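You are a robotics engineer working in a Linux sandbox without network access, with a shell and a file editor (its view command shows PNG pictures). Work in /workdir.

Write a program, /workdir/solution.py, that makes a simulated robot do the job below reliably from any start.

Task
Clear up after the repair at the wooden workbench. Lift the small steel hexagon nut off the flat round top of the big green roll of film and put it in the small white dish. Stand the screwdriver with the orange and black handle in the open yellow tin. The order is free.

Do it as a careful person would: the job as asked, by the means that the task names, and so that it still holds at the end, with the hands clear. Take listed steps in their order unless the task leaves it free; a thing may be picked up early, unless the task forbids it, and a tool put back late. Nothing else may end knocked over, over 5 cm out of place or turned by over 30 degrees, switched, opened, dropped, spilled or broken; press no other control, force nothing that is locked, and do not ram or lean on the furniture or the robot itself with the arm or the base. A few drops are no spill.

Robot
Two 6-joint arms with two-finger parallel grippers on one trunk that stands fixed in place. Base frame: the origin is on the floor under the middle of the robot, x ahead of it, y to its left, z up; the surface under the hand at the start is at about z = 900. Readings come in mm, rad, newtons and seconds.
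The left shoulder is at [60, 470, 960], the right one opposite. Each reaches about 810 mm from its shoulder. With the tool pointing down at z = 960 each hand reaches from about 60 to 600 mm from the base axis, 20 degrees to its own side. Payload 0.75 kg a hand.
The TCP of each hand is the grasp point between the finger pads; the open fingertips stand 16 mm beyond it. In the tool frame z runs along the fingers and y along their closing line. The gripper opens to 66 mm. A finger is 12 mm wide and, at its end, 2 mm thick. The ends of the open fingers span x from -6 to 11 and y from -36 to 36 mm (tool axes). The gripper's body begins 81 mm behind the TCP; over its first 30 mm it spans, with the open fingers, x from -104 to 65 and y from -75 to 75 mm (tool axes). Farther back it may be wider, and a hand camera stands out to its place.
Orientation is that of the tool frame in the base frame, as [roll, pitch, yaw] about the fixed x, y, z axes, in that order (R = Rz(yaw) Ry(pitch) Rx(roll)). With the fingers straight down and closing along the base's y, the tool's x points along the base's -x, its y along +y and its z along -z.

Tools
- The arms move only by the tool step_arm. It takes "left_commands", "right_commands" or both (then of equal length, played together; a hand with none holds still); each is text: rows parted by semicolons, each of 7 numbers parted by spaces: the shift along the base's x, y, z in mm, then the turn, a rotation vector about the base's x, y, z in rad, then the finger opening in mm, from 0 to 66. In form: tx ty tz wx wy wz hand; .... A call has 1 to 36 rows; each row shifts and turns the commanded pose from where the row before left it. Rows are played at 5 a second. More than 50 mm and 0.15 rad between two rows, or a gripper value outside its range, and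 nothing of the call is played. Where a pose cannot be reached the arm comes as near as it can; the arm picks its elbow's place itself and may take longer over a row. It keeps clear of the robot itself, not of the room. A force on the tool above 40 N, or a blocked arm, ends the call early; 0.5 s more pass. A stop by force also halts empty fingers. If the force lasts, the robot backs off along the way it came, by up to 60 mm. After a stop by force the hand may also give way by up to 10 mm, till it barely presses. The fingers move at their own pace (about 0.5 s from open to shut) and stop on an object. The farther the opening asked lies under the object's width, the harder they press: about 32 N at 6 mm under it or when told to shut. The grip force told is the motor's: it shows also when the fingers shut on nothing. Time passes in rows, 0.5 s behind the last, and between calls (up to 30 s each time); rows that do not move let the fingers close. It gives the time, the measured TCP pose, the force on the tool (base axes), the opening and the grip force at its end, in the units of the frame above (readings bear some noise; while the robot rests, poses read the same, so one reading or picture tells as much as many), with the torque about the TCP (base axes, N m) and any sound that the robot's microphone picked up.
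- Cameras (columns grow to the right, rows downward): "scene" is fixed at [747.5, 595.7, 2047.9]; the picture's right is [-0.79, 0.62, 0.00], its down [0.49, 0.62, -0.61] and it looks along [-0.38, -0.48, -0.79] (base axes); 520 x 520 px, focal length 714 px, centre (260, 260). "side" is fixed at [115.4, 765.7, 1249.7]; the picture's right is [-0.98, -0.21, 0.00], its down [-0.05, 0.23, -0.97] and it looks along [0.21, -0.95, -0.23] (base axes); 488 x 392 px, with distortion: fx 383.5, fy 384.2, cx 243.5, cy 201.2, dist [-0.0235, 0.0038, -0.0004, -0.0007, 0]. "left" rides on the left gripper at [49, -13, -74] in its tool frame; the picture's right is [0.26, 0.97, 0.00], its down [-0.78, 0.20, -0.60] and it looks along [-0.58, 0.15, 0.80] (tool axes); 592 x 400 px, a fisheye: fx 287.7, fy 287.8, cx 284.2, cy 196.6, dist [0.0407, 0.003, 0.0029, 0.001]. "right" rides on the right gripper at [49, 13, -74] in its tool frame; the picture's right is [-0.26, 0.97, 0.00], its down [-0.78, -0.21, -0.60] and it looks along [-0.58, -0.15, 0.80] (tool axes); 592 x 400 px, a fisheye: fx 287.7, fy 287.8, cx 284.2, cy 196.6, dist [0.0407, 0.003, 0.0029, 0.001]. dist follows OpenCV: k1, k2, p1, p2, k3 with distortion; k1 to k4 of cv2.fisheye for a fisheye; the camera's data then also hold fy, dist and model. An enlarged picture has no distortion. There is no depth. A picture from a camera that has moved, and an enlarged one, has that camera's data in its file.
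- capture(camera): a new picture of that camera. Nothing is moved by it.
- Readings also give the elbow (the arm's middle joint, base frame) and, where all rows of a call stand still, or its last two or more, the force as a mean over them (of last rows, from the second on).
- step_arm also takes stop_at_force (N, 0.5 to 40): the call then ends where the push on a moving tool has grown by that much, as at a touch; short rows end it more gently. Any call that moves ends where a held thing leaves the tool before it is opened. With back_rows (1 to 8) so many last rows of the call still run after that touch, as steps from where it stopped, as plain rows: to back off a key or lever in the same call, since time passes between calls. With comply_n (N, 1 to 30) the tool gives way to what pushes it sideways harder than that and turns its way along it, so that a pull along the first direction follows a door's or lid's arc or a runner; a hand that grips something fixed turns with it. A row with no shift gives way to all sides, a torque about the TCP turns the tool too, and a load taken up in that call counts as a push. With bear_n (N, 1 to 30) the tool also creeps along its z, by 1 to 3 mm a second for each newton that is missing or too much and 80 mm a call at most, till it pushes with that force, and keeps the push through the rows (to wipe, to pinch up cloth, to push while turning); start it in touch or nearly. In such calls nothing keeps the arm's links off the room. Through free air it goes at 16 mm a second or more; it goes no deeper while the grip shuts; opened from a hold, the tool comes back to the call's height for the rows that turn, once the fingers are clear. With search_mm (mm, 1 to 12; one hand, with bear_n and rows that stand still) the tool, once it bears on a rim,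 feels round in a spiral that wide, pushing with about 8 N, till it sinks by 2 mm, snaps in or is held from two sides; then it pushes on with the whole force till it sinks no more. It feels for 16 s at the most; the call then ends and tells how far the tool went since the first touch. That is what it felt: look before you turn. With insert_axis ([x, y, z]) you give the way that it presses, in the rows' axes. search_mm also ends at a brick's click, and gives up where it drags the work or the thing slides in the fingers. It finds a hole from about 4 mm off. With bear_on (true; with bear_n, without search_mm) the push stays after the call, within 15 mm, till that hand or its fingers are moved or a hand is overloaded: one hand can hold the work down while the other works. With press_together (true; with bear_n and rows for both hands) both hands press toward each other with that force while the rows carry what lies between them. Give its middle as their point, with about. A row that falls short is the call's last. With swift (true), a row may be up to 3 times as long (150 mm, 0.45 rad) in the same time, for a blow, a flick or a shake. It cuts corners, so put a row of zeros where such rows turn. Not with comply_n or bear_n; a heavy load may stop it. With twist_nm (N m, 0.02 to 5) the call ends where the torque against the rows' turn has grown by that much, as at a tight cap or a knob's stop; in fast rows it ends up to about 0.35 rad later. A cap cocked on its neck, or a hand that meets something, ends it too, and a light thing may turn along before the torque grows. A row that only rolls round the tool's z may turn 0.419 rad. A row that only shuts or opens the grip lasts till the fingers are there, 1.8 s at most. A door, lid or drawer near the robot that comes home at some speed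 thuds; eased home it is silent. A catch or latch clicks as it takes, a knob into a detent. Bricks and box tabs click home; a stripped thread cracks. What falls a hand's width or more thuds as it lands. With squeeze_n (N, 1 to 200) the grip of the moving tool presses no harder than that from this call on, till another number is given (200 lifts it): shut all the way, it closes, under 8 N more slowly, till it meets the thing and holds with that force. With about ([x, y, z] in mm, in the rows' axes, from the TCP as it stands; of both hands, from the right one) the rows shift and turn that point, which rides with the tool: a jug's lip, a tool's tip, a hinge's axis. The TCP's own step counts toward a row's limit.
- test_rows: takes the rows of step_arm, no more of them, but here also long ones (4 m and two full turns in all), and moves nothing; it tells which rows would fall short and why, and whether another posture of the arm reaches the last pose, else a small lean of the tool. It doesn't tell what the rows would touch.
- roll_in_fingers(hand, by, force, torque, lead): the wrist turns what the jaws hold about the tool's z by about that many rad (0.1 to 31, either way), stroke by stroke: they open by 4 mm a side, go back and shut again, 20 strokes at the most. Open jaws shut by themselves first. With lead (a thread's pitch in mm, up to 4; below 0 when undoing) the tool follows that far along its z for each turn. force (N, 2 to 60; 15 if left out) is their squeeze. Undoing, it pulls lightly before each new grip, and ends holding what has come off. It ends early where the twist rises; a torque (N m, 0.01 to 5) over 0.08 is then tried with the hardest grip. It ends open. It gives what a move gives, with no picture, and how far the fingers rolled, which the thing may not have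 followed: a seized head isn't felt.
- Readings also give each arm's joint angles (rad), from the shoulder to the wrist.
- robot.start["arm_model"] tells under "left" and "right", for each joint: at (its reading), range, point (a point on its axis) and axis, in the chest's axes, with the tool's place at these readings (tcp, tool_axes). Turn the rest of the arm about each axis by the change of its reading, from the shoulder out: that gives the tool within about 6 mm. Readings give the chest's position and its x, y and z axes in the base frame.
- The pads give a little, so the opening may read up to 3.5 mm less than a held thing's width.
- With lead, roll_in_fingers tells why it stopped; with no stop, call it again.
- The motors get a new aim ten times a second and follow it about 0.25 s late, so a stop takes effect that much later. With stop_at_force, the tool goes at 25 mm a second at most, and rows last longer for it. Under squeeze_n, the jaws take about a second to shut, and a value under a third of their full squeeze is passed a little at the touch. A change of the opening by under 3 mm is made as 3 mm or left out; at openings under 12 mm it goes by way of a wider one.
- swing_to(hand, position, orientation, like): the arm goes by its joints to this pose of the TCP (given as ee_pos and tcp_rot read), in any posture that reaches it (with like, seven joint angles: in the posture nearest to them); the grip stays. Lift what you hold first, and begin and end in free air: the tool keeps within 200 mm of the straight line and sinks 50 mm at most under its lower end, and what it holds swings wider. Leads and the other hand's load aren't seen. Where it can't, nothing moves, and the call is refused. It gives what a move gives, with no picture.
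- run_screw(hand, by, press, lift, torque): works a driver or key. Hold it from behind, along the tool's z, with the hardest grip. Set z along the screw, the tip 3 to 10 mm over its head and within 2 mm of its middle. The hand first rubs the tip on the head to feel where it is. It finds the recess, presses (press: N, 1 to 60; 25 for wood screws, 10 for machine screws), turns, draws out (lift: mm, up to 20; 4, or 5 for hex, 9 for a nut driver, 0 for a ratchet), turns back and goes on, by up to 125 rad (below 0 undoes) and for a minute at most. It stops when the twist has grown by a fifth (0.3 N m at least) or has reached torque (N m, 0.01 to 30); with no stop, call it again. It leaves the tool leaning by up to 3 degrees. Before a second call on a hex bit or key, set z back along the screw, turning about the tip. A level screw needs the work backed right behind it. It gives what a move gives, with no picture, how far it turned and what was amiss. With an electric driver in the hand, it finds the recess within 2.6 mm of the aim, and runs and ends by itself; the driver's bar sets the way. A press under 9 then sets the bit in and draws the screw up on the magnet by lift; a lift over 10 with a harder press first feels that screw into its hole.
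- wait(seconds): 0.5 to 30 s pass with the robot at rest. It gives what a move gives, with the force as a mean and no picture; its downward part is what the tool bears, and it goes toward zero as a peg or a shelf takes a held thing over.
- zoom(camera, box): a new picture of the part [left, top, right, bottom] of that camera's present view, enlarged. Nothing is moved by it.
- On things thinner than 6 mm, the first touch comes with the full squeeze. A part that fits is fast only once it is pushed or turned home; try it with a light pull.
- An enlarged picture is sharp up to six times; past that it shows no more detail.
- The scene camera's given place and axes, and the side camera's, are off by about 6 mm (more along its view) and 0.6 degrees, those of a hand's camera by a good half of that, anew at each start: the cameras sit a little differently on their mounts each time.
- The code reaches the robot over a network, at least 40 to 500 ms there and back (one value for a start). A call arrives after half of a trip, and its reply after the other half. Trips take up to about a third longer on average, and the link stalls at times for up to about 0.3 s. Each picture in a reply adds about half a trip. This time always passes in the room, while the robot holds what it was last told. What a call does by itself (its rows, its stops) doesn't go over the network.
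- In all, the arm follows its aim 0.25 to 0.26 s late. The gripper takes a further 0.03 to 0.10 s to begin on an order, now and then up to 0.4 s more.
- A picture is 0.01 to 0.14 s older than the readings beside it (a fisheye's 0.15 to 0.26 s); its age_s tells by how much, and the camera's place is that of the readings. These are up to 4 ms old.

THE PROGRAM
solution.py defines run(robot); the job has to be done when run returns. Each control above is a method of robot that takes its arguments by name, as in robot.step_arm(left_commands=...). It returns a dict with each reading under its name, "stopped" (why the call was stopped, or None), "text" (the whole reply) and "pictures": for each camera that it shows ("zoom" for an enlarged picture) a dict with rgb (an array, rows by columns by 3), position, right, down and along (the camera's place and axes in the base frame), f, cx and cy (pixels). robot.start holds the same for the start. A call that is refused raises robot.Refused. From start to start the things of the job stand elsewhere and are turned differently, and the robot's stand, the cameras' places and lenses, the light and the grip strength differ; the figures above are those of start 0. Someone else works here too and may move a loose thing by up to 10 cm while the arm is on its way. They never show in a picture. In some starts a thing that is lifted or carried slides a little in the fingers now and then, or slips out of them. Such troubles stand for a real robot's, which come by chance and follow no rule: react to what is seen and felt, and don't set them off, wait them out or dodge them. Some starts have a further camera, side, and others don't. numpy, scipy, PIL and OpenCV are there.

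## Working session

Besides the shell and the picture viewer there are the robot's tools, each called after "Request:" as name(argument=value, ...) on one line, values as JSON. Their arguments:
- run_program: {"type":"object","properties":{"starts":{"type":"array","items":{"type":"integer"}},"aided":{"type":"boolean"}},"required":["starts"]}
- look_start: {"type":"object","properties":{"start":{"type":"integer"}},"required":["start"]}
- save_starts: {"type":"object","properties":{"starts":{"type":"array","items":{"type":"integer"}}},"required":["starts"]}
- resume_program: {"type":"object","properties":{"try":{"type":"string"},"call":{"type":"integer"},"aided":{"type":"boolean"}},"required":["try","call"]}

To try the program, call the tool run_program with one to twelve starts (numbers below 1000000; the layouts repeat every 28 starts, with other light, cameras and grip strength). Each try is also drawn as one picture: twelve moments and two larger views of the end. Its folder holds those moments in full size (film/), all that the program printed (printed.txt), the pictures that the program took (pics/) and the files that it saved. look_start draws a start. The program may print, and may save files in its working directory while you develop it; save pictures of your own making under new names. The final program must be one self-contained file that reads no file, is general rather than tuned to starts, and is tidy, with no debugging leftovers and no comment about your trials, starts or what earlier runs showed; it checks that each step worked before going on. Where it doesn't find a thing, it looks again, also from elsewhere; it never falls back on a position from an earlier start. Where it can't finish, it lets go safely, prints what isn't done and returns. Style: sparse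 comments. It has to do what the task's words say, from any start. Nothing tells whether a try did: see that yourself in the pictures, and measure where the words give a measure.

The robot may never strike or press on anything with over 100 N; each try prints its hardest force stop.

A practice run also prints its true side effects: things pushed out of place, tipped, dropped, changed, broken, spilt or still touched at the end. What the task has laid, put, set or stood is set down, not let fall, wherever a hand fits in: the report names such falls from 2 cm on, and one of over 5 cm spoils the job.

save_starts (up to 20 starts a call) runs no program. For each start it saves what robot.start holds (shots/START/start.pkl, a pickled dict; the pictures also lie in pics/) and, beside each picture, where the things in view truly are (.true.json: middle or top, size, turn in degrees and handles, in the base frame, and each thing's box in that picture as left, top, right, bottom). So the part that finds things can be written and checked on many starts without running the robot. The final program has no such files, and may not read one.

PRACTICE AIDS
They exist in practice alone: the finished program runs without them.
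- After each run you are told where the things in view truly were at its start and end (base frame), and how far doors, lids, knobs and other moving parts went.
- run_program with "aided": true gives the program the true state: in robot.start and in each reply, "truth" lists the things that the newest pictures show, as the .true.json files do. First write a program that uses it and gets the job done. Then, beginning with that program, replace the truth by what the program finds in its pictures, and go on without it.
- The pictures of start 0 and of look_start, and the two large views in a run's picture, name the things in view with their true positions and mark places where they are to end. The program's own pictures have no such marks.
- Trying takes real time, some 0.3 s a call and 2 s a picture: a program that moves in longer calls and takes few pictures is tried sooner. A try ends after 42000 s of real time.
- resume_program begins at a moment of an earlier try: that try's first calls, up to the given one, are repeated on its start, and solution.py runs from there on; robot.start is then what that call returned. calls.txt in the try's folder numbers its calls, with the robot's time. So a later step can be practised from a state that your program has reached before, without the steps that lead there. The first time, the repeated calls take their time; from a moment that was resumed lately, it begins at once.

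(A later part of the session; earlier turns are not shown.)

View /tmp/show.jpg

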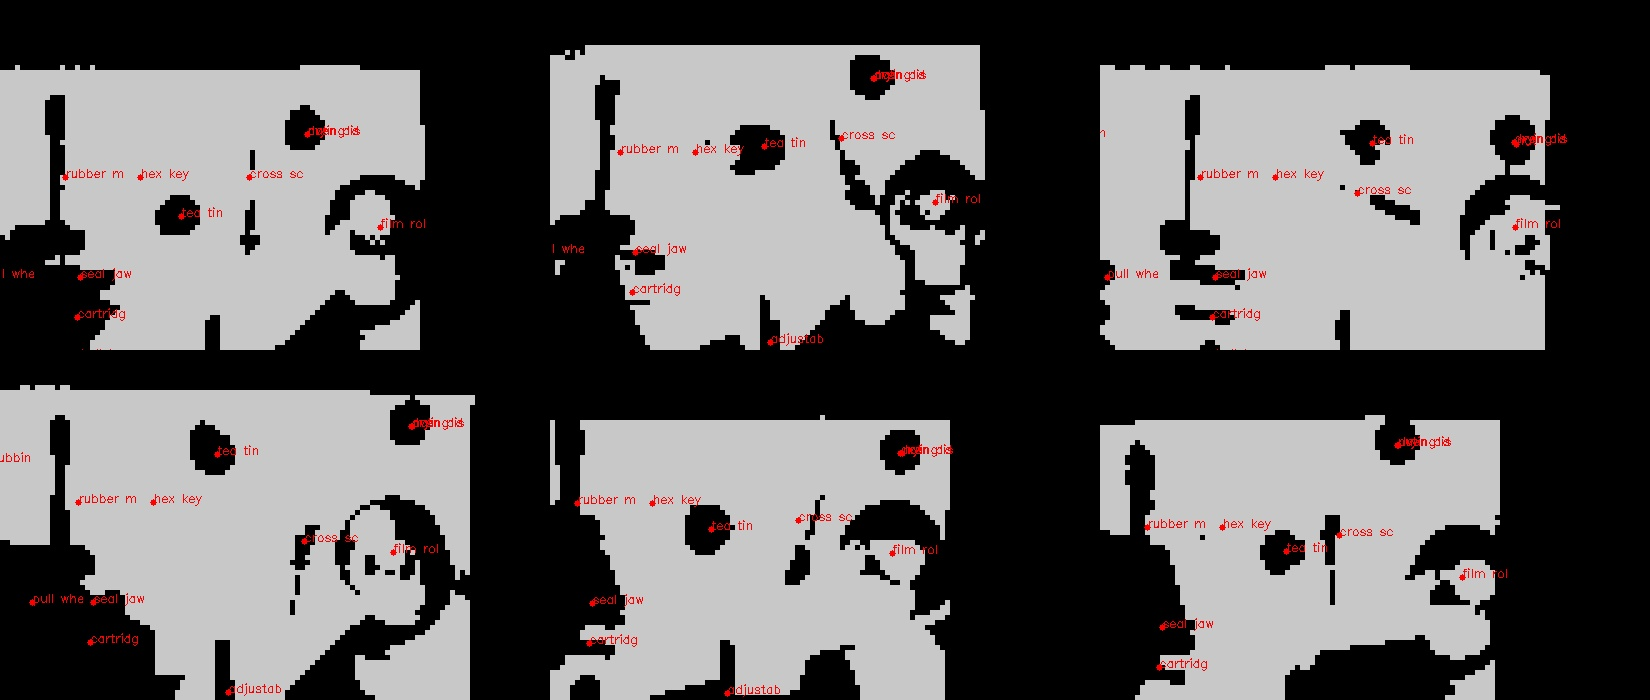

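```bash
cd /workdir && wc -l src/*.py && cat build.sh && cat src/a_base.py src/b_vision.py
```

```text
  112 src/a_base.py
  419 src/b_vision.py
  194 src/c_arm.py
  138 src/d_map.py
  140 src/e_bench.py
  266 src/f_job.py
 1269 total
cd /workdir; cat src/[a-z]_*.py > solution.py; cp solution.py dev/clean.py
[ "$1" = dev ] && cat dev/debug.py >> solution.py
python3 -m py_compile solution.py; rm -rf __pycache__
"""Puts the nut from the film roll in the dish and stands the screwdriver in the tin.

Lengths are in mm, angles in rad. The scene camera gives a rough map; each grasp and each
setting-down is steered by the hand's own camera, by fitting the things' known shapes to edges.
"""
from collections import namedtuple
from contextlib import suppress

import cv2
import numpy as np
from scipy.spatial.transform import Rotation

BENCH = 900.0
X, Y, Z = np.eye(3)
ORIGIN = np.zeros(3)


class Trouble(Exception):
    """A step didn't work and has to be begun anew."""


# ---------------------------------------------------------------- geometry

class Pose(namedtuple("Pose", "pos rot")):
    """One pose, or an array of them."""

    def __matmul__(self, other):
        return Pose(self.pos + (self.rot @ other.pos[..., None])[..., 0], self.rot @ other.rot)

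    def inverse(self):
        back = np.swapaxes(self.rot, -1, -2)
        return Pose(-(back @ self.pos[..., None])[..., 0], back)

    def place(self, points):
        pos = self.pos if points.ndim == 1 else self.pos[..., None, :]
        return pos + points @ np.swapaxes(self.rot, -1, -2)

    def local(self, points):
        return (points - self.pos) @ self.rot

    def shifted(self, by):
        return Pose(self.pos + by, self.rot)

    def nudged(self, by):
        return Pose(self.pos + by[:3], turn(by[3:]) @ self.rot)

    def minus(self, other):
        return np.concatenate([self.pos - other.pos, turn_vector(self.rot @ np.swapaxes(other.rot, -1, -2))], -1)

    def pick(self, index):
        return Pose(self.pos[index], self.rot[index])


def norm(v):
    return np.sqrt(np.sum(v * v, -1))


def unit(v):
    return v / (norm(v)[..., None] + 1e-12)


def turn(vector):
    if vector.ndim == 1:
        return cv2.Rodrigues(vector)[0]
    return Rotation.from_rotvec(vector.reshape(-1, 3)).as_matrix().reshape(*vector.shape, 3)


def about(axis, angle):
    return turn(np.multiply.outer(angle, axis))


def turn_vector(rot):
    return Rotation.from_matrix(rot).as_rotvec()


def lever(point):
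    """Takes a small shift and turn at the origin to the shift and turn that it makes at point."""
    return np.block([[np.eye(3), np.cross(np.eye(3), point).T], [np.zeros((3, 3)), np.eye(3)]])


def scatter(spread):
    return np.diag(np.square(spread, dtype=float))


def ramp(v, zero, one):
    return np.clip((v - zero) / (one - zero), 0, 1)


def heading(angle):
    return np.stack([np.cos(angle), np.sin(angle), np.zeros_like(angle)], -1)


def bearing(v):
    return np.arctan2(v[..., 1], v[..., 0])


def round_angles(count):
    return np.arange(count) * 2 * np.pi / count


def circle(radius, z, count):
    return radius * heading(round_angles(count)) + z * Z


def combinations(*values):
    return np.stack(np.meshgrid(*values, indexing="ij"), -1).reshape(-1, len(values)).astype(float)


def block(*spans):
    return combinations(*(np.linspace(a, b, int((b - a) / 25) + 2) for a, b in spans))


# ---------------------------------------------------------------- pictures

WOOD_TINT = np.array([0.245, 0.35])


def camera_pose(picture):
    axes = np.array([picture["right"], picture["down"], picture["along"]], float).T
    return Pose(np.array(picture["position"], float), Rotation.from_matrix(axes).as_matrix())


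def colour_maps(rgb):
    """A map from 0 to 1 for each kind of colour; the bench's wood sets the white balance."""
    log = np.log(rgb + 4)
    tint = np.dstack([log[..., 0] - log[..., 1], log[..., 1] - log[..., 2], log[..., 1]])
    flat = tint[::3, ::3].reshape(-1, 3)
    woody = flat[(np.abs(flat[:, :2] - WOOD_TINT) < [0.14, 0.2]).all(1) & (flat[:, 2] > 3.8)]
    wood = np.median(woody, 0) if len(woody) > 0.02 * len(flat) else np.array([*WOOD_TINT, 4.8])
    red, yellow, light = np.moveaxis(tint - wood + [*WOOD_TINT, 0], -1, 0).astype(np.float32)
    warm = red + yellow
    grey = ramp(warm, 0.4, 0.25) * ramp(red, -0.3, -0.2) * ramp(yellow, -0.2, -0.1)
    maps = {
        "wood": ramp(warm, 0.28, 0.42) * ramp(red, 0.05, 0.13) * ramp(red, 0.42, 0.35) * ramp(yellow, 0.75, 0.6),
        "orange": ramp(red, 0.27, 0.38) * ramp(yellow, 0.22, 0.35) * ramp(yellow, 1.0, 0.8),
        "yellow": ramp(yellow - 1.5 * red, 0.15, 0.35) * ramp(yellow, 0.25, 0.4) * ramp(red, -0.1, 0),
        "film": ramp(yellow, 0.45, 0.75) * ramp(red, -0.05, -0.2),
        "pale": grey * ramp(red, 0, -0.05) * ramp(yellow, 0, 0.05) * ramp(light, -0.6, -0.3),
        "white": grey * ramp(light, -0.4, -0.1),
        "black": np.maximum(grey * ramp(light, 0.1, -0.15), ramp(warm, 0.6, 0.45) * ramp(light, -0.6, -0.9)),
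        "steel": ramp(warm, 0.45, 0.25),
        "hollow": np.maximum(ramp(red, 0.15, 0.05) * ramp(light, 0.25, 0), ramp(light, -0.2, -0.5)),
        "dark": ramp(light, 0.1, -0.6),
    }
    maps["tin"] = np.maximum(maps["yellow"], 0.6 * maps["white"])
    maps["cap"] = np.maximum(maps["orange"], 0.6 * ramp(red, 0.05, 0.15) * (1 - maps["yellow"]))
    maps["core"] = np.maximum(ramp(warm, 0.25, 0.45), ramp(light, -0.6, -0.9))
    return maps


def sample(image, pixels):
    flat = np.clip(pixels.reshape(-1, 2) - 0.5, -9, 9999).astype(np.float32)
    padded = np.resize(flat, (len(flat) // 512 + 1, 512, 2)) if len(flat) else np.zeros((1, 1, 2), np.float32)
    values = cv2.remap(image, padded, None, cv2.INTER_LINEAR, borderValue=0)
    return values.reshape(-1, *image.shape[2:])[:len(flat)].reshape(*pixels.shape[:-1], *image.shape[2:])


class View:
    """A picture, its camera's pose and the covariance of that pose's error."""

    def __init__(self, picture, pose):
        self.picture, self.pose, self.doubt = picture, pose, np.zeros((6, 6))
        self.rgb = cv2.GaussianBlur(picture["rgb"].astype(np.float32), (0, 0), 0.7)
        self.maps = colour_maps(self.rgb)
        self.free = np.ones(self.rgb.shape[:2], np.float32)
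        if picture.get("model") == "fisheye":
            rows, columns = np.indices(self.free.shape)
            self.free[np.hypot(columns - picture["cx"], rows - picture["cy"]) > 1.12 * picture["f"]] = 0

    def project(self, points):
        p = self.picture
        x, y, z = np.moveaxis(self.pose.local(points), -1, 0)
        if p.get("model") == "fisheye":
            off = np.hypot(x, y) + 1e-9
            angle = np.minimum(np.arctan2(off, z), 1.6)
            gain = angle * np.polyval([*p["dist"][::-1], 1], angle ** 2) / off
        else:
            gain = 1 / np.maximum(z, 1e-3)
            if "dist" in p:
                gain = gain * np.polyval([*p["dist"][1::-1], 1], np.minimum((x * x + y * y) * gain ** 2, 2))
        return np.stack([p["cx"] + p["f"] * gain * x, p["cy"] + p.get("fy", p["f"]) * gain * y], -1)

    def shows(self, colour, points):
        pixels = self.project(points)
        return sample(self.free, pixels) * (sample(self.maps[colour], pixels) if colour else 1)

    def hide(self, points):
        hull = cv2.convexHull(np.clip(self.project(points), -5000, 5000).astype(np.int32))
        cv2.fillConvexPoly(self.free, hull, 0)
        cv2.polylines(self.free, [hull], True, 0, 5)


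# ---------------------------------------------------------------- shapes
# A shape has patches (colour, points, least share) for the search, and for the fit an outline:
# pieces of (colour, points, tangents, directions into that colour) as seen from an eye.

def straight_edge(colour, a, b, inside, count):
    points = np.linspace(a, b, count + 2)[1:-1]
    return colour, points, np.tile(unit(b - a), (count, 1)), unit(inside - points)


def ring_edge(colour, radius, z, eye, outward=0, upward=0, facing=0, count=48):
    out = circle(1, 0, count)
    points = out * radius + z * Z
    keep = facing * np.sum(out * (eye - points), 1) >= 0
    return colour, points[keep], np.cross(Z, out)[keep], (outward * out + upward * Z)[keep]


def limb_edge(colour, profile, heights, eye):
    radius = np.interp(heights, *profile)
    slope = np.interp(heights + 0.5, *profile) - np.interp(heights - 0.5, *profile)
    cos = (radius + slope * (eye[2] - heights)) / max(norm(eye[:2]), 1e-6)
    keep = np.abs(cos) < 1
    angle = np.arccos(cos[keep])
    out = heading(bearing(eye) + np.r_[angle, -angle])
    radius, slope, heights = (np.tile(v[keep], 2)[:, None] for v in (radius, slope, heights))
    points, normals = out * radius + heights * Z, unit(out - slope * Z)
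    return colour, points, unit(np.cross(normals, points - eye)), -normals


def hull_edge(cloud, eye, count):
    """Points evenly along the outline of a convex body, their tangents and the directions into it."""
    ahead = unit(cloud.mean(0) - eye)
    across = np.linalg.svd(ahead[None])[2][1:]
    flat = (cloud - eye) @ across.T / ((cloud - eye) @ ahead)[:, None]
    hull = cv2.convexHull(flat.astype(np.float32), returnPoints=False)[:, 0]
    hull = np.r_[hull, hull[0]]
    run = np.r_[0, np.cumsum(norm(np.diff(flat[hull], axis=0)))]
    points = np.stack([np.interp(np.arange(count) / count * run[-1], run, axis) for axis in cloud[hull].T], 1)
    return points, unit(np.roll(points, -1, 0) - np.roll(points, 1, 0)), unit(cloud.mean(0) - points)


class Upright:
    """A round thing that stands on its origin."""
    rests = np.eye(3)[None]
    level = BENCH
    spread = [12, 12, 0, 0, 0, 0]
    hollow, rough = False, 0.5

    def hidden(self, points, eye):
        rise = np.clip((self.height - 0.5 - points[..., 2]) / (eye[..., 2] - points[..., 2]), 0, 1)
        way = (eye - points)[..., :2]
        along = np.clip(-np.sum(points[..., :2] * way, -1) / (np.sum(way * way, -1) + 1e-9), 0, rise)
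        return (norm(points[..., :2] + along[..., None] * way) < self.radius - 3) & (rise > 0)

    def gap(self, points):
        out, up = norm(points[..., :2]) - self.radius, points[..., 2] - self.height
        if self.hollow:
            out = np.abs(out + 1.5) - 1.5
        return np.hypot(np.maximum(out, 0), np.maximum(up, 0)) + np.minimum(np.maximum(out, up), 0)


class Roll(Upright):
    name = "film roll"
    size, radius, height, core = 130.0, 100.0, 130.0, 42.5
    patches = [("core", circle(28, 130, 8), 0.7),
               ("pale", np.vstack([circle(58, 130, 16), circle(85, 130, 20)]), 0.7),
               ("film", np.vstack([circle(100, z, 24) for z in (45, 90)]), 0.0)]

    def outline(self, eye):
        return [ring_edge("pale", self.radius - 0.5, self.height, eye, outward=-1, count=72),
                ring_edge("pale", self.core, self.height, eye, outward=1),
                ring_edge("film", self.radius, 0, eye, upward=1, facing=1),
                limb_edge("film", ([0, 130], [100, 100]), np.linspace(15, 115, 8), eye)]


class Dish(Upright):
    name = "dish"
    size, radius, height, floor, hollow = 40.0, 39.3, 30.0, 4.0, True
    patches = [("white", np.vstack([circle(12, 30, 4), circle(30, 30, 12)]), 0.7),
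               ("wood", circle(54, 0, 24), 0.35)]

    def outline(self, eye):
        return [ring_edge("white", self.radius, self.height, eye, outward=-1, facing=-1),
                ring_edge("white", 36.5, 1, eye, outward=-1, facing=1),
                limb_edge("white", ([0, 30], [37.5, 39.3]), np.linspace(8, 26, 3), eye)]


class Tin(Upright):
    name = "tin"
    size, radius, height, floor, mouth = 40.0, 41.0, 105.0, 3.0, 39.5
    patches = [("hollow", np.vstack([circle(12, 105, 4), circle(29, 105, 12)]), 0.55),
               ("wood", circle(58, 0, 24), 0.3),
               ("tin", np.vstack([circle(41, z, 24) for z in (25, 50, 72)]), 0.0)]

    def outline(self, eye):
        return [ring_edge("dark", self.mouth, self.height, eye, outward=-1),
                ring_edge("tin", self.radius, 88, eye, upward=-1, facing=1, count=32),
                ring_edge("tin", self.radius, 4, eye, upward=1, facing=1, count=32),
                limb_edge("tin", ([0, 105], [41, 41]), np.linspace(12, 80, 8), eye)]


class Driver:
    """The screwdriver; its z runs from its middle to its tip, and its x points down where it lies."""
    name = "screwdriver"
    size, half, height, rough = 25.0, 102.0, 16.0, 0.9
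    rests = about(Z, round_angles(48)) @ about(Y, np.pi / 2)
    level = BENCH + 15.5
    spread = [12, 12, 0.7, 0.015, 0.015, 0.2]
    profile = ([-102, -100, -96, -92, -50, -35, -24, -16, -7, -1, 1, 98, 102],
               [0, 9, 14.5, 16.3, 16.2, 14.6, 12.6, 12.3, 13.3, 11.5, 3, 3, 0])
    handle = np.vstack([circle(radius, z, 36) for z, radius in zip(*profile) if z < -20])
    neck = np.vstack([circle(radius, z, 36) for z, radius in zip(*profile) if -30 < z < 2])
    patches = [("black", combinations([0], [-6, 6], [-72, -60, -48, -36]), 0.4),
               ("cap", combinations([0], [-8, 0, 8], [-97, -92]), 0.2),
               ("cap", combinations([0], [-5, 5], [-16, -8]), 0.2),
               ("wood", combinations([12], [-32, 32], [-80, -55, -30, 30, 60]), 0.0),
               ("steel", np.linspace(20 * Z, 95 * Z, 8), 0.0)]

    def fallen(self, pose):
        return Pose(np.r_[pose.pos[:2], self.level], about(Z, bearing(pose.rot[:, 2])) @ self.rests[0])

    def gripped(self, pose):
        """Closing pads turn it into their plane."""
        axis, place = unit(pose.rot[:, 2] * [1, 0, 1]), pose.inverse().pos[2]
        return Pose(pose.place(place * Z) * [1, 0, 1] - place * axis, turn(np.cross(pose.rot[:, 2], axis)) @ pose.rot)

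    def hidden(self, points, eye):
        way, bands = eye - points, [-84, -24, 1]
        surface = points[..., 2] + 15 * way[..., 2] / (norm(way[..., :2]) + 1e-9)
        return np.digitize(surface, bands) != np.digitize(points[..., 2], bands)

    def gap(self, points):
        z = points[..., 2]
        return np.hypot(norm(points[..., :2]), np.maximum(np.abs(z) - 95, 0)) - np.where(z < 5, 17, 4)

    def outline(self, eye):
        handle, neck = hull_edge(self.handle, eye, 64), hull_edge(self.neck, eye, 28)
        z = handle[0][:, 2]
        pieces = [("orange", *(part[z < -86] for part in handle)),
                  ("black", *(part[(z > -82) & (z < -27)] for part in handle)),
                  ("orange", *(part[neck[0][:, 2] > -22] for part in neck)),
                  ring_edge("orange", 16.2, -84, eye, upward=-1, facing=1, count=16),
                  ring_edge("orange", 12.6, -24, eye, upward=1, facing=1, count=16),
                  limb_edge("steel", self.profile, np.arange(8., 85, 8), eye),
                  limb_edge("black", self.profile, np.r_[90., 95, 100], eye)]
        seen = []
        for colour, points, tangents, inward in pieces:
            ray = points[:, None] + unit(eye - points)[:, None] * np.arange(4, 150, 4)[:, None]
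            keep = (norm(ray[..., :2]) > np.interp(ray[..., 2], *self.profile) - 0.5).all(1)
            seen.append((colour, points[keep], tangents[keep], inward[keep]))
        return seen


class Handle(Driver):
    """What shows of the screwdriver when it stands in the tin."""
    spread = [5, 5, 2, 0.04, 0.04, 0.04]
    patches = Driver.patches[:2]

    def outline(self, eye):
        return super().outline(eye)[:5]


class Nut:
    """It lies on its origin, with a corner toward its x."""
    name = "nut"
    size, radius, height, bore, rough = 20.0, 9.24, 8.0, 4.25, 0.2
    spread = [2, 2, 0.3, 0, 0, 0.1]

    def fallen(self, pose):
        return Pose(np.r_[pose.pos[:2], BENCH], np.eye(3))

    def gripped(self, pose):
        return pose.shifted(-pose.place(self.height / 2 * Z)[1] * Y)

    def face(self, eye, count=4):
        top = circle(self.radius, self.height, 6)
        return [ring_edge(None, self.bore, self.height, eye, outward=1, count=3 * count),
                *(straight_edge(None, top[k - 1], top[k], ORIGIN, count) for k in range(6))]

    def outline(self, eye):
        foot = circle(self.radius, 0, 6)
        near = [k for k in range(6) if unit(foot[k - 1] + foot[k]) @ unit(eye - foot[k]) > 0.2]
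        return self.face(eye) + [straight_edge(None, foot[k - 1], foot[k], ORIGIN, 3) for k in near]


class Fingers:
    """The two fingers, in the tool frame."""
    spread, rough = [4, 4, 4, 0.004, 0.004, 0.004], 0.15
    corners = np.array([[-21.5, 5, -40], [-1.4, -0.6, 16], [8.1, -0.6, 16], [8.1, 2.05, 16], [17.3, 21.1, -29]])

    def __init__(self, opening):
        self.opening = opening

    def outline(self, eye):
        pieces = []
        for sign in (-1, 1):
            a, b, c, d, e = (self.corners + self.opening / 2 * Y) * [1, sign, 1]
            inside = (a + d + e) / 3
            pieces += [straight_edge("black", a, b, inside, 16), straight_edge("black", b, c, inside, 6),
                       straight_edge("black", d, e, inside, 14)]
        return pieces

    def sections(self):
        """The four corners of each finger at some distances from its end."""
        back = np.array([0, 8, 16, 26, 36, 45, 56, 76, 97])
        xs = np.interp(back, [0, 56], [-1.4, -22]), np.interp(back, [0, 45, 52, 97], [8.1, 17.3, 26, 21])
        ys = np.interp(back, [0, 56], [-0.6, 5]), np.interp(back, [0, 56], [2.05, 26.5])
        finger = np.stack([np.stack([x, y + self.opening / 2, 16 - back], -1) for x in xs for y in ys], 1)
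        return np.stack([finger, finger * [1, -1, 1]])


ROLL, DISH, TIN, DRIVER, HANDLE, NUT = Roll(), Dish(), Tin(), Driver(), Handle(), Nut()


# ---------------------------------------------------------------- finding

# weight and pull: curvature and slope of the picture's likelihood at pose.
# seen: the share of the outline in view; support: the share of that which lies on edges.
Fit = namedtuple("Fit", "start pose weight pull support seen")


def sureness(found):
    return found.support * np.sqrt(found.seen)


def edge_gaps(view, pieces, pixels, normals, width):
    """How far the picture's edges lie from these outline pixels, which were found and which are in view."""
    offsets = np.arange(-int(2 * width) - 4, int(2 * width) + 5) / 2
    lines = pixels[:, None] + offsets[:, None] * normals[:, None]
    rgb, free = sample(view.rgb, lines), sample(view.free, lines) > 0.99
    edge = norm(rgb[:, 5:-3] - rgb[:, 3:-5]) * (free[:, :-8] & free[:, 8:])
    ends = np.cumsum([0] + [len(piece[1]) for piece in pieces])
    for piece, a, b in zip(pieces, ends, ends[1:]):
        if piece[0]:
            inside = sample(view.maps[piece[0]], lines[a:b])
            edge[a:b] *= ramp(inside[:, :-8] - inside[:, 8:], 0.1, 0.4)
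    offsets = offsets[4:-4]
    pick = np.argmax(edge * np.exp(-0.5 * (offsets / width) ** 2), 1)
    around = edge * (np.abs(offsets - offsets[pick][:, None]) <= 1)
    shown = free[:, free.shape[1] // 2]
    return around @ offsets / (around.sum(1) + 1e-9), shown & (edge.max(1) > 3), shown


def fit(view, shape, start, spread=None, reach=10.0):
    """Draws the shape's outline onto the picture's edges; its pose may stray from start by about spread."""
    doubt = scatter(shape.spread if spread is None else spread) + lever(start.pos) @ view.doubt @ lever(start.pos).T
    stiffness = np.linalg.inv(doubt + 1e-10 * np.eye(6))
    scale = view.picture["f"] / norm(start.pos - view.pose.pos)
    noise = np.hypot(0.5, shape.rough * scale)
    state = np.zeros(6)
    for width in np.geomspace(max(reach * scale, 3 * noise), 2 * noise, 7):
        at = start.nudged(state)
        pieces = shape.outline(at.local(view.pose.pos))
        points, tangents, inward = (np.vstack([piece[k] for piece in pieces]) for k in (1, 2, 3))
        pixels = view.project(at.place(points))
        normals = unit(view.project(at.place(points + 0.1 * tangents)) - pixels)[:, ::-1] * [1, -1]
        normals *= np.sign(np.sum(normals * (pixels - view.project(at.place(points + 0.1 * inward))), 1))[:, None]
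        gap, good, shown = edge_gaps(view, pieces, pixels, normals, width)
        if good.sum() < 8:
            return Fit(start, start, None, None, 0.0, shown.sum() / max(len(shown), 1))
        nudged = np.array([view.project(at.nudged(step).place(points)) for step in 1e-4 * np.eye(6)])
        slopes = np.sum((nudged - pixels) * normals, 2).T / 1e-4
        change = np.zeros(6)
        for tolerance in np.array([1, 0.6, 0.4, 0.4]) * width:
            trust = good / (1 + ((gap - slopes @ change) / tolerance) ** 2) ** 2 * min(1, 40 / good.sum()) / noise ** 2
            weight = slopes.T @ (slopes * trust[:, None])
            change = np.linalg.solve(weight + stiffness, slopes.T @ (trust * gap) - stiffness @ state)
        state += change
    support = np.sum(good & (np.abs(gap - slopes @ change) < 1.5 * noise)) / shown.sum()
    return Fit(start, start.nudged(state), weight, stiffness @ state, support, shown.mean())


def colour_match(view, shape, poses, patches):
    """How well the patches' colours show with the shape at each of these poses."""
    score = np.ones(len(poses.pos))
    for colour, points, least in patches:
        live = np.flatnonzero(score)
        at = poses.pick(live)
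        pixels = view.project(at.place(points))
        shown = sample(view.free, pixels) * ~shape.hidden(points[None], at.inverse().place(view.pose.pos)[:, None])
        share = (np.sum(sample(view.maps[colour], pixels) * shown, 1) + 0.25) / (shown.sum(1) + 0.5)
        score[live] *= (share + 0.3) / 1.3 * (share >= least)
    return score


def search(view, shape, poses, spread=None):
    """The best fit that can be reached from one of these poses, or None."""
    score = colour_match(view, shape, poses, shape.patches)
    best, merit = None, 0
    for _ in range(4):
        if not score.any():
            break
        pose = poses.pick(np.argmax(score))
        score[(norm(poses.pos - pose.pos) < 20) & (norm(poses.rot[..., 2] - pose.rot[:, 2]) < 0.25)] = 0
        found = fit(view, shape, pose, spread)
        match = colour_match(view, shape, found.pose.pick(None), shape.patches)[0]
        if found.support * match > merit:
            best, merit = found, found.support * match
    return best


def resting_poses(view, shape, near, reach):
    """Poses on the bench at which the shape's first patch would fall on its colour."""
    line = np.arange(-reach, reach + 1, 5.0 if reach < 200 else 7.0)
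    spots = combinations(near[0] + line, near[1] + line, [shape.level])
    colour, points, _ = shape.patches[0]
    middles = shape.rests @ points.mean(0)
    spots = spots[(spots[:, 0] > 180) & (view.shows(colour, spots + middles[0, 2] * Z) > 0.5)]
    places = (spots[:, None] - middles * [1, 1, 0]).reshape(-1, 3)
    return Pose(places, np.tile(shape.rests, (len(spots), 1, 1)))


def match_nut(view, near, reach, ground, possible=None):
    """Looks for the nut's hexagon and bore within reach of near, with the ground's colour round it."""
    step = 0.5
    line = np.arange(-reach - 16, reach + 16 + step / 2, step)
    spots = combinations(near[0] + line, near[1] + line, [near[2]]).reshape(len(line), len(line), 3)
    pixels = view.project(spots + NUT.height * Z)
    flat = np.log(sample(view.rgb, pixels) + 20)
    dx, dy = np.gradient(cv2.GaussianBlur(flat, (0, 0), 0.8), step, axis=(0, 1))
    power = np.sum(dx * dx + dy * dy, 2) + 0.04 ** 2
    free = cv2.erode(sample(view.free, pixels), np.ones((5, 5)))
    fields = [(f.sum(2) / power * free).astype(np.float32) for f in (dx * dx - dy * dy, 2 * dx * dy)]
    points, tangents = (np.vstack([piece[k] for piece in NUT.face(Z, 12)]) for k in (1, 2))
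    ring = (np.abs(np.hypot(*np.indices((65, 65)) - 32) - 28) < 4).astype(np.float32)
    shown, right = (cv2.filter2D(view.shows(colour, spots), -1, ring) for colour in (None, ground))
    allowed = (right > 0.5 * shown) & (norm(spots - near) < reach) & (possible(spots) if possible else True)
    best, merit = None, 0
    for rot in about(Z, round_angles(8) / 6):
        cells = tuple(np.round((points @ rot.T)[:, :2] / step + 20).astype(int).T)
        score = 0
        for field, wave in zip(fields, (np.cos, np.sin)):
            stencil = np.zeros((41, 41), np.float32)
            np.add.at(stencil, cells, -wave(2 * bearing(tangents @ rot.T)) / len(points))
            score = score + cv2.filter2D(field, -1, stencil, borderType=cv2.BORDER_CONSTANT) * allowed
        if score.max() > merit:
            best, merit = Pose(spots.reshape(-1, 3)[np.argmax(score)], rot), score.max()
    return best, merit
```

```bash
cd /workdir && cat src/c_arm.py src/d_map.py
```

```text
# ---------------------------------------------------------------- arms

UPPER_ARM, FOREARM, HAND, CRANK = 305.94, 300.0, 199.7, np.arctan2(60, 300)
LOWEST = np.array([-1.7, -1.3, 0.42, -3.02, 0.2, -3.02])
HIGHEST = np.array([1.7, 1.2, 3.0, 3.02, 2.18, 3.02])
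PARKED = np.array([0, -0.34, 1.58, 0, 1.9, 0])
SAG = np.array([0, 0.007, 0.008, 0, 0.002, 0])
PLAY = np.array([0, 0.028, 0, 0, 0, 0])
WIDE = 66.0
BODY = np.vstack([block((-23, 23), (-75, 75), (-97, -73)), block((-34, 32), (-33, 33), (-170, -73)),
                  block((-107, -60), (-23, 23), (-132, -88))])
LENS = block((-5, 16), (-12, 12), (-18, 2))
LINK_RADIUS = 40.0

Load = namedtuple("Load", "shape pose width")


class Arm:
    """One arm. Poses given to it are true ones: offsets is how far its joints stand from their readings."""

    def __init__(self, robot, side):
        self.robot, self.side = robot, side
        self.shoulder = np.array([60, 470 if side == "left" else -470, 960.0])
        self.read(robot.start)
        self.aim, self.rising, self.in_step = self.joints, 0.0, False
        self.opening, self.load, self.refuge = WIDE, None, None
        self.offsets, self.looked_from = np.zeros(6), self.joints
        self.mount, self.mount_support = self.tool.inverse() @ camera_pose(robot.start["pictures"][side]), 0.5

    def read(self, reply):
        self.reply = reply
        rot = Rotation.from_euler("xyz", reply[self.side + "_tcp_rot"]).as_matrix()
        self.joints = self.solve(Pose(np.array(reply[self.side + "_ee_pos"], float), rot))
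        self.width = reply[self.side + "_gripper_width"]

    @property
    def tool(self):
        return self.pose_at(self.joints)

    @property
    def camera(self):
        return self.tool @ self.mount

    def pose_at(self, q):
        return self.chain(q + self.offsets)[2]

    def joints_for(self, pose):
        return self.solve(pose) - self.offsets

    def chain(self, q):
        waist = about(Z, q[..., 0])
        elbow = self.shoulder + UPPER_ARM * (waist @ about(Y, q[..., 1] + CRANK))[..., 2]
        fore = waist @ about(Y, q[..., 1] + q[..., 2])
        wrist = elbow + FOREARM * fore[..., 2]
        rot = fore @ about(Z, q[..., 3]) @ about(Y, q[..., 4]) @ about(Z, q[..., 5])
        return elbow, wrist, Pose(wrist + HAND * rot[..., 2], rot)

    def solve(self, pose):
        wrist = pose.pos - HAND * pose.rot[..., 2] - self.shoulder
        bend = np.arccos(np.clip((norm(wrist) ** 2 - UPPER_ARM ** 2 - FOREARM ** 2) / (2 * UPPER_ARM * FOREARM), -1, 1))
        lean = np.arctan2(norm(wrist[..., :2]), wrist[..., 2]) \
            - np.arctan2(FOREARM * np.sin(bend), UPPER_ARM + FOREARM * np.cos(bend))
        m = about(Y, -lean - bend) @ about(Z, -bearing(wrist)) @ pose.rot
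        return np.stack([bearing(wrist), lean - CRANK, bend + CRANK, np.arctan2(m[..., 1, 2], m[..., 0, 2]),
                         np.arccos(np.clip(m[..., 2, 2], -1, 1)), np.arctan2(m[..., 2, 1], -m[..., 2, 0])], -1)

    def hand(self, opening):
        return np.vstack([Fingers(opening).sections().reshape(-1, 3), BODY, self.mount.pos + LENS])

    def parts(self, q, opening):
        """Points of the arm in these postures, their radii and the clearance that each should have."""
        elbow, wrist, tool = self.chain(q + self.offsets)
        hand = self.hand(opening)
        links = [a + share * (b - a) for a, b in ((elbow, self.shoulder), (wrist, elbow)) for share in (0, 0.2, 0.4, 0.6)]
        points = np.concatenate([tool.place(hand), np.stack(links, 1)], 1)
        wanted = np.minimum(1 + 0.28 * (16 - hand[:, 2]), 25)
        return points, np.r_[np.zeros(len(hand)), np.full(8, LINK_RADIUS)], np.r_[wanted, np.full(8, 25)]

    def send(self, rows):
        for first in range(0, len(rows), 36):
            text = ";".join(" ".join(f"{v:.5f}" for v in (*row, self.opening)) for row in rows[first:first + 36])
            reply = self.robot.step_arm(**{self.side + "_commands": text})
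            self.read(reply)
            if reply["stopped"]:
                self.aim, self.rising, self.in_step = self.joints, 0.0, False
                raise Trouble(f"the {self.side} arm was stopped: {reply['stopped']}")

    def get_in_step(self):
        """Makes the pose at which the arm stands its commanded one, since rows count from that."""
        position, orientation, like = (list(self.reply[self.side + name]) for name in ("_ee_pos", "_tcp_rot", "_joint angles"))
        self.in_step = True
        with suppress(self.robot.Refused):
            self.read(self.robot.swing_to(hand=self.side, position=position, orientation=orientation, like=like))
            self.aim, self.rising = self.joints, 0.0

    def rows(self, aims):
        return self.chain(aims[1:])[2].minus(self.chain(aims[:-1])[2])

    def steer(self, aims, pace):
        rows = self.rows(aims)
        effort = np.max([norm(rows[:, :3]) / pace, norm(rows[:, 3:]) / 0.1, np.abs(np.diff(aims, axis=0)).max(1) / 0.08], 0)
        done = np.r_[0, np.cumsum(effort + 1e-9)]
        marks = np.linspace(0, done[-1], int(done[-1]) + 2)
        self.aim = aims[-1]
        self.send([*self.rows(np.stack([np.interp(marks, done, joint) for joint in aims.T], 1)), np.zeros(6)])

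    def follow(self, path, pace):
        """Leads the joints along path. Friction holds the shoulder back wherever it turns round."""
        rising = [self.rising]
        for change in np.diff(path[:, 1]):
            rising.append(np.clip(rising[-1] - change / 0.02, 0, 1))
        lags = SAG + np.outer(rising, PLAY)
        fading = ramp(np.r_[0, np.cumsum(norm(np.diff(path, axis=0)))], 1.0, 0.3)
        self.rising = rising[-1]
        self.steer(path - lags - np.outer(fading, path[0] - self.aim - lags[0]), pace)

    def move(self, goal, within=np.inf, pace=12.0):
        """Goes straight to goal, then takes up what the soft joints have left."""
        start, share = self.tool, np.linspace(0, 1, 40)[:, None]
        line = Pose(start.pos + share * (goal.pos - start.pos), turn(share * turn_vector(goal.rot @ start.rot.T)) @ start.rot)
        path = self.joints_for(line)
        inside = (path >= np.minimum(LOWEST, path[0]) - 1e-3) & (path <= np.maximum(HIGHEST, path[0]) + 1e-3)
        if not inside.all() or np.abs(np.diff(path, axis=0)).max() > 0.3:
            raise Trouble(f"the {self.side} arm can't go straight there")
        self.follow(path, pace)
        for _ in range(4):
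            if norm(self.tool.pos - goal.pos) < within:
                break
            self.steer(np.stack([self.aim, self.aim + path[-1] - self.joints]), pace)

    def grip(self, opening):
        self.opening = opening
        self.send(np.zeros((2, 6)))

    def look(self):
        """A view from the hand's camera; the empty fingers show where exactly that camera sits."""
        view = View(self.robot.capture(camera=self.side)["pictures"][self.side], self.mount)
        fingers = Fingers(self.width)
        if self.width > 50 and not self.load and self.mount_support < 0.95:
            found = fit(view, fingers, Pose(ORIGIN, np.eye(3)), reach=9)
            if found.support > self.mount_support:
                view.pose = self.mount = found.pose.inverse() @ self.mount
                self.mount_support = found.support
        for finger in fingers.sections():
            for k in range(len(finger) - 1):
                view.hide(finger[k:k + 2].reshape(-1, 3))
        return view

    def hide_in(self, view):
        elbow, wrist, tool = self.chain(self.joints + self.offsets)
        ball = LINK_RADIUS * np.vstack([np.eye(3), -np.eye(3)])
        view.hide(tool.place(self.hand(self.width)))
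        for a, b in ((self.shoulder, elbow), (elbow, wrist), (wrist, tool.place(-120 * Z))):
            view.hide(np.vstack([a + ball, b + ball]))

    def slopes(self, q):
        return self.pose_at(q + 1e-5 * np.eye(6)).minus(self.pose_at(q)).T / 1e-5

    def error_slopes(self):
        return lever(-self.tool.pos) @ self.slopes(self.joints)

    def first_doubt(self):
        """The offsets turn the hand by some degrees but shift it little."""
        shifts = self.slopes(np.array([0, 0.3, 1.0, 0, 1.8, 0]))[:3] / 7
        return np.linalg.inv(np.eye(6) / 0.08 ** 2 + shifts.T @ shifts)

    def new_doubt(self):
        moved, self.looked_from = min(norm(self.joints - self.looked_from), 1), self.joints
        return scatter([1, 1, 1, 1.5, 1.5, 1.5]) * (0.001 + 0.003 * moved) ** 2

    def correct(self, change):
        self.offsets = self.offsets + change


class SceneCamera:
    load = None

    def __init__(self, robot):
        self.robot, self.camera = robot, camera_pose(robot.start["pictures"]["scene"])

    def look(self):
        return View(self.robot.capture(camera="scene")["pictures"]["scene"], self.camera)

    def error_slopes(self):
        return lever(-self.camera.pos)

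    def first_doubt(self):
        return scatter([8, 8, 15, 0.012, 0.012, 0.012])

    def new_doubt(self):
        return scatter([0.5, 0.5, 0.5, 0, 0, 0])

    def correct(self, change):
        self.camera = self.camera.nudged(change)
# ---------------------------------------------------------------- the map

THINGS = ROLL, TIN, DISH, DRIVER
CELLS = combinations(np.arange(150, 850, 10), np.arange(-550, 550, 10), [BENCH]).reshape(70, 110, 3)


class Map:
    """Where things stand: a Kalman filter over their poses and the errors of the three cameras' poses."""

    def __init__(self, robot):
        self.robot = robot
        self.arms, self.scene = (Arm(robot, "left"), Arm(robot, "right")), SceneCamera(robot)
        self.eyes = (*self.arms, self.scene)
        self.slots = {key: slice(6 * k, 6 * k + 6) for k, key in enumerate((*self.eyes, *THINGS, NUT))}
        self.doubt = np.zeros((6 * len(self.slots), 6 * len(self.slots)))
        self.at, self.placed, self.views = {}, {}, {}
        self.wood = np.zeros(CELLS.shape[:2], bool)
        for eye in self.eyes:
            self.loosen(eye, eye.first_doubt())

    def loosen(self, key, doubt):
        self.doubt[self.slots[key], self.slots[key]] += doubt

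    def put(self, shape, pose):
        self.at[shape] = pose
        self.placed.pop(shape, None)
        self.doubt[self.slots[shape]] = self.doubt[:, self.slots[shape]] = 0
        self.loosen(shape, scatter([50, 50, *shape.spread[2:]]))

    def refresh(self, eye):
        view, slopes = self.views[eye], eye.error_slopes()
        view.pose, view.doubt = eye.camera, slopes @ self.doubt[self.slots[eye], self.slots[eye]] @ slopes.T

    def observe(self, eye, shape, found, may_have_moved=True):
        slopes = np.zeros((6, len(self.doubt)))
        slopes[:, self.slots[shape]] = np.eye(6)
        slopes[:, self.slots[eye]] = -lever(found.pose.pos) @ eye.error_slopes()
        sight = found.pose.pos - eye.camera.pos
        floor = scatter([0.002 * norm(sight)] * 3 + [1.5 / shape.size] * 3)
        floor[:3, :3] += np.outer(sight, sight) * (0.4 / shape.size) ** 2

        def softness():
            return np.linalg.inv(np.eye(6) + found.weight @ (slopes @ self.doubt @ slopes.T + floor))

        if shape in self.at:
            self.loosen(shape, scatter([0.7, 0.7, 0, 0, 0, 0.02]))
            miss = found.pose.minus(self.at[shape])
        if shape not in self.at or miss @ softness() @ found.weight @ miss > 20:
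            if not may_have_moved:
                return
            self.put(shape, found.start)
        gain = self.doubt @ slopes.T @ softness()
        relative, total = eye.camera.inverse() @ found.pose, np.zeros(len(self.doubt))
        for _ in range(3):
            miss = (eye.camera @ relative).minus(self.at[shape]) + slopes @ total
            change = gain @ (found.weight @ miss + found.pull) - total
            total += change
            for other in self.eyes:
                other.correct(change[self.slots[other]])
            self.at = {thing: pose.nudged(change[self.slots[thing]]) for thing, pose in self.at.items()}
        self.doubt -= gain @ found.weight @ slopes @ self.doubt
        self.doubt = (self.doubt + self.doubt.T) / 2
        self.refresh(eye)

    def held(self, shape):
        return any(arm.load and arm.load.shape is shape for arm in self.arms)

    def locate(self, view, shape, wanted):
        """Fits the thing where it was; if it should show there and doesn't, looks round about."""
        known = self.at.get(shape)
        found = known and fit(view, shape, known)
        if not found or found.support < 0.75 and (wanted or found.seen > 0.5):
            near, reach = (known.pos, 160) if known and not wanted else ((500, 0), 480)
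            other = search(view, shape, resting_poses(view, shape, near, reach))
            if other and sureness(other) > 0.62 and (not found or other.support > found.support + 0.05):
                return other
        return found if found and found.support > (0.4 if wanted else 0.6) and found.seen > 0.15 else None

    def hidden_from(self, eye, shape):
        return fit(self.views[eye], shape, self.at[shape]).seen < 0.2

    def hold_in_view(self, arm, view):
        """Measures how the screwdriver lies in the fingers and leaves it out of the view."""
        spread = [5, 2, 5, 0.1, 0.2, 0.1]
        found = fit(view, DRIVER, arm.load.pose, spread, reach=8)
        if found.support < 0.6:
            x, z, swing = combinations(np.arange(-45, 46, 5), np.arange(-20, 21, 5), np.radians(np.arange(-50, 51, 5))).T
            slid = Pose(np.outer(x, X) + np.outer(z, Z), about(Y, swing)) @ arm.load.pose
            found = max(found, search(view, DRIVER, slid, spread) or found, key=lambda f: f.support)
        if found.support < 0.3:
            raise Trouble("the screwdriver doesn't show in the fingers")
        arm.load = arm.load._replace(pose=found.pose)
        for a, b, radius in ((-104, -30, 17), (-30, 2, 15), (0, 102, 4)):
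            view.hide(found.pose.place(np.vstack([circle(radius, z, 12) for z in (a, b)])))

    def sight(self, eye, target=None):
        """Takes a picture, brings the map up to date and tells whether the target was seen."""
        self.views[eye] = view = eye.look()
        if eye.load and eye.load.shape is DRIVER:
            self.hold_in_view(eye, view)
        self.loosen(eye, eye.new_doubt())
        self.refresh(eye)
        for arm in self.arms if eye is self.scene else ():
            arm.hide_in(view)
        found = None
        for shape in sorted(THINGS, key=lambda thing: thing is target):
            if not self.held(shape) and (shape is target or shape not in self.placed):
                found = self.locate(view, shape, shape is target)
                if found:
                    self.observe(eye, shape, found, shape is target or sureness(found) > 0.62)
        steep = unit(view.pose.pos - CELLS)[..., 2] > 0.5
        self.wood |= steep & (view.shows("wood", CELLS[:, :, None] + circle(8, 0, 8)).min(2) > 0.4)
        return target in THINGS and bool(found) and not self.held(target)

    def bare(self, points):
        """Whether plain wood has been seen at these places."""
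        cells = np.round((points - CELLS[0, 0])[..., :2] / 10).astype(int)
        return self.wood[tuple(np.moveaxis(np.clip(cells, 0, np.array(self.wood.shape) - 1), -1, 0))]

    def sight_nut(self, arm, near, reach, ground=None, possible=None):
        view = self.views[arm]
        pose, merit = match_nut(view, near, reach, ground, possible)
        if merit < 0.4:
            return False
        if NUT in self.at and norm(self.at[NUT].pos - pose.pos) > 15:
            del self.at[NUT]
        if NUT in self.at:
            sixths = np.round(self.at[NUT].minus(pose)[5] / (np.pi / 3))
            pose = Pose(pose.pos, about(Z, sixths * np.pi / 3) @ pose.rot)
        found = fit(view, NUT, pose, reach=1.5)
        if found.support > 0.5:
            self.observe(arm, NUT, found)
        return found.support > 0.5

    def gap(self, points):
        gaps = [shape.gap(pose.local(points)) for shape, pose in {**self.at, **self.placed}.items() if shape is not NUT]
        return np.min([points[..., 2] - BENCH, *gaps], 0)
```

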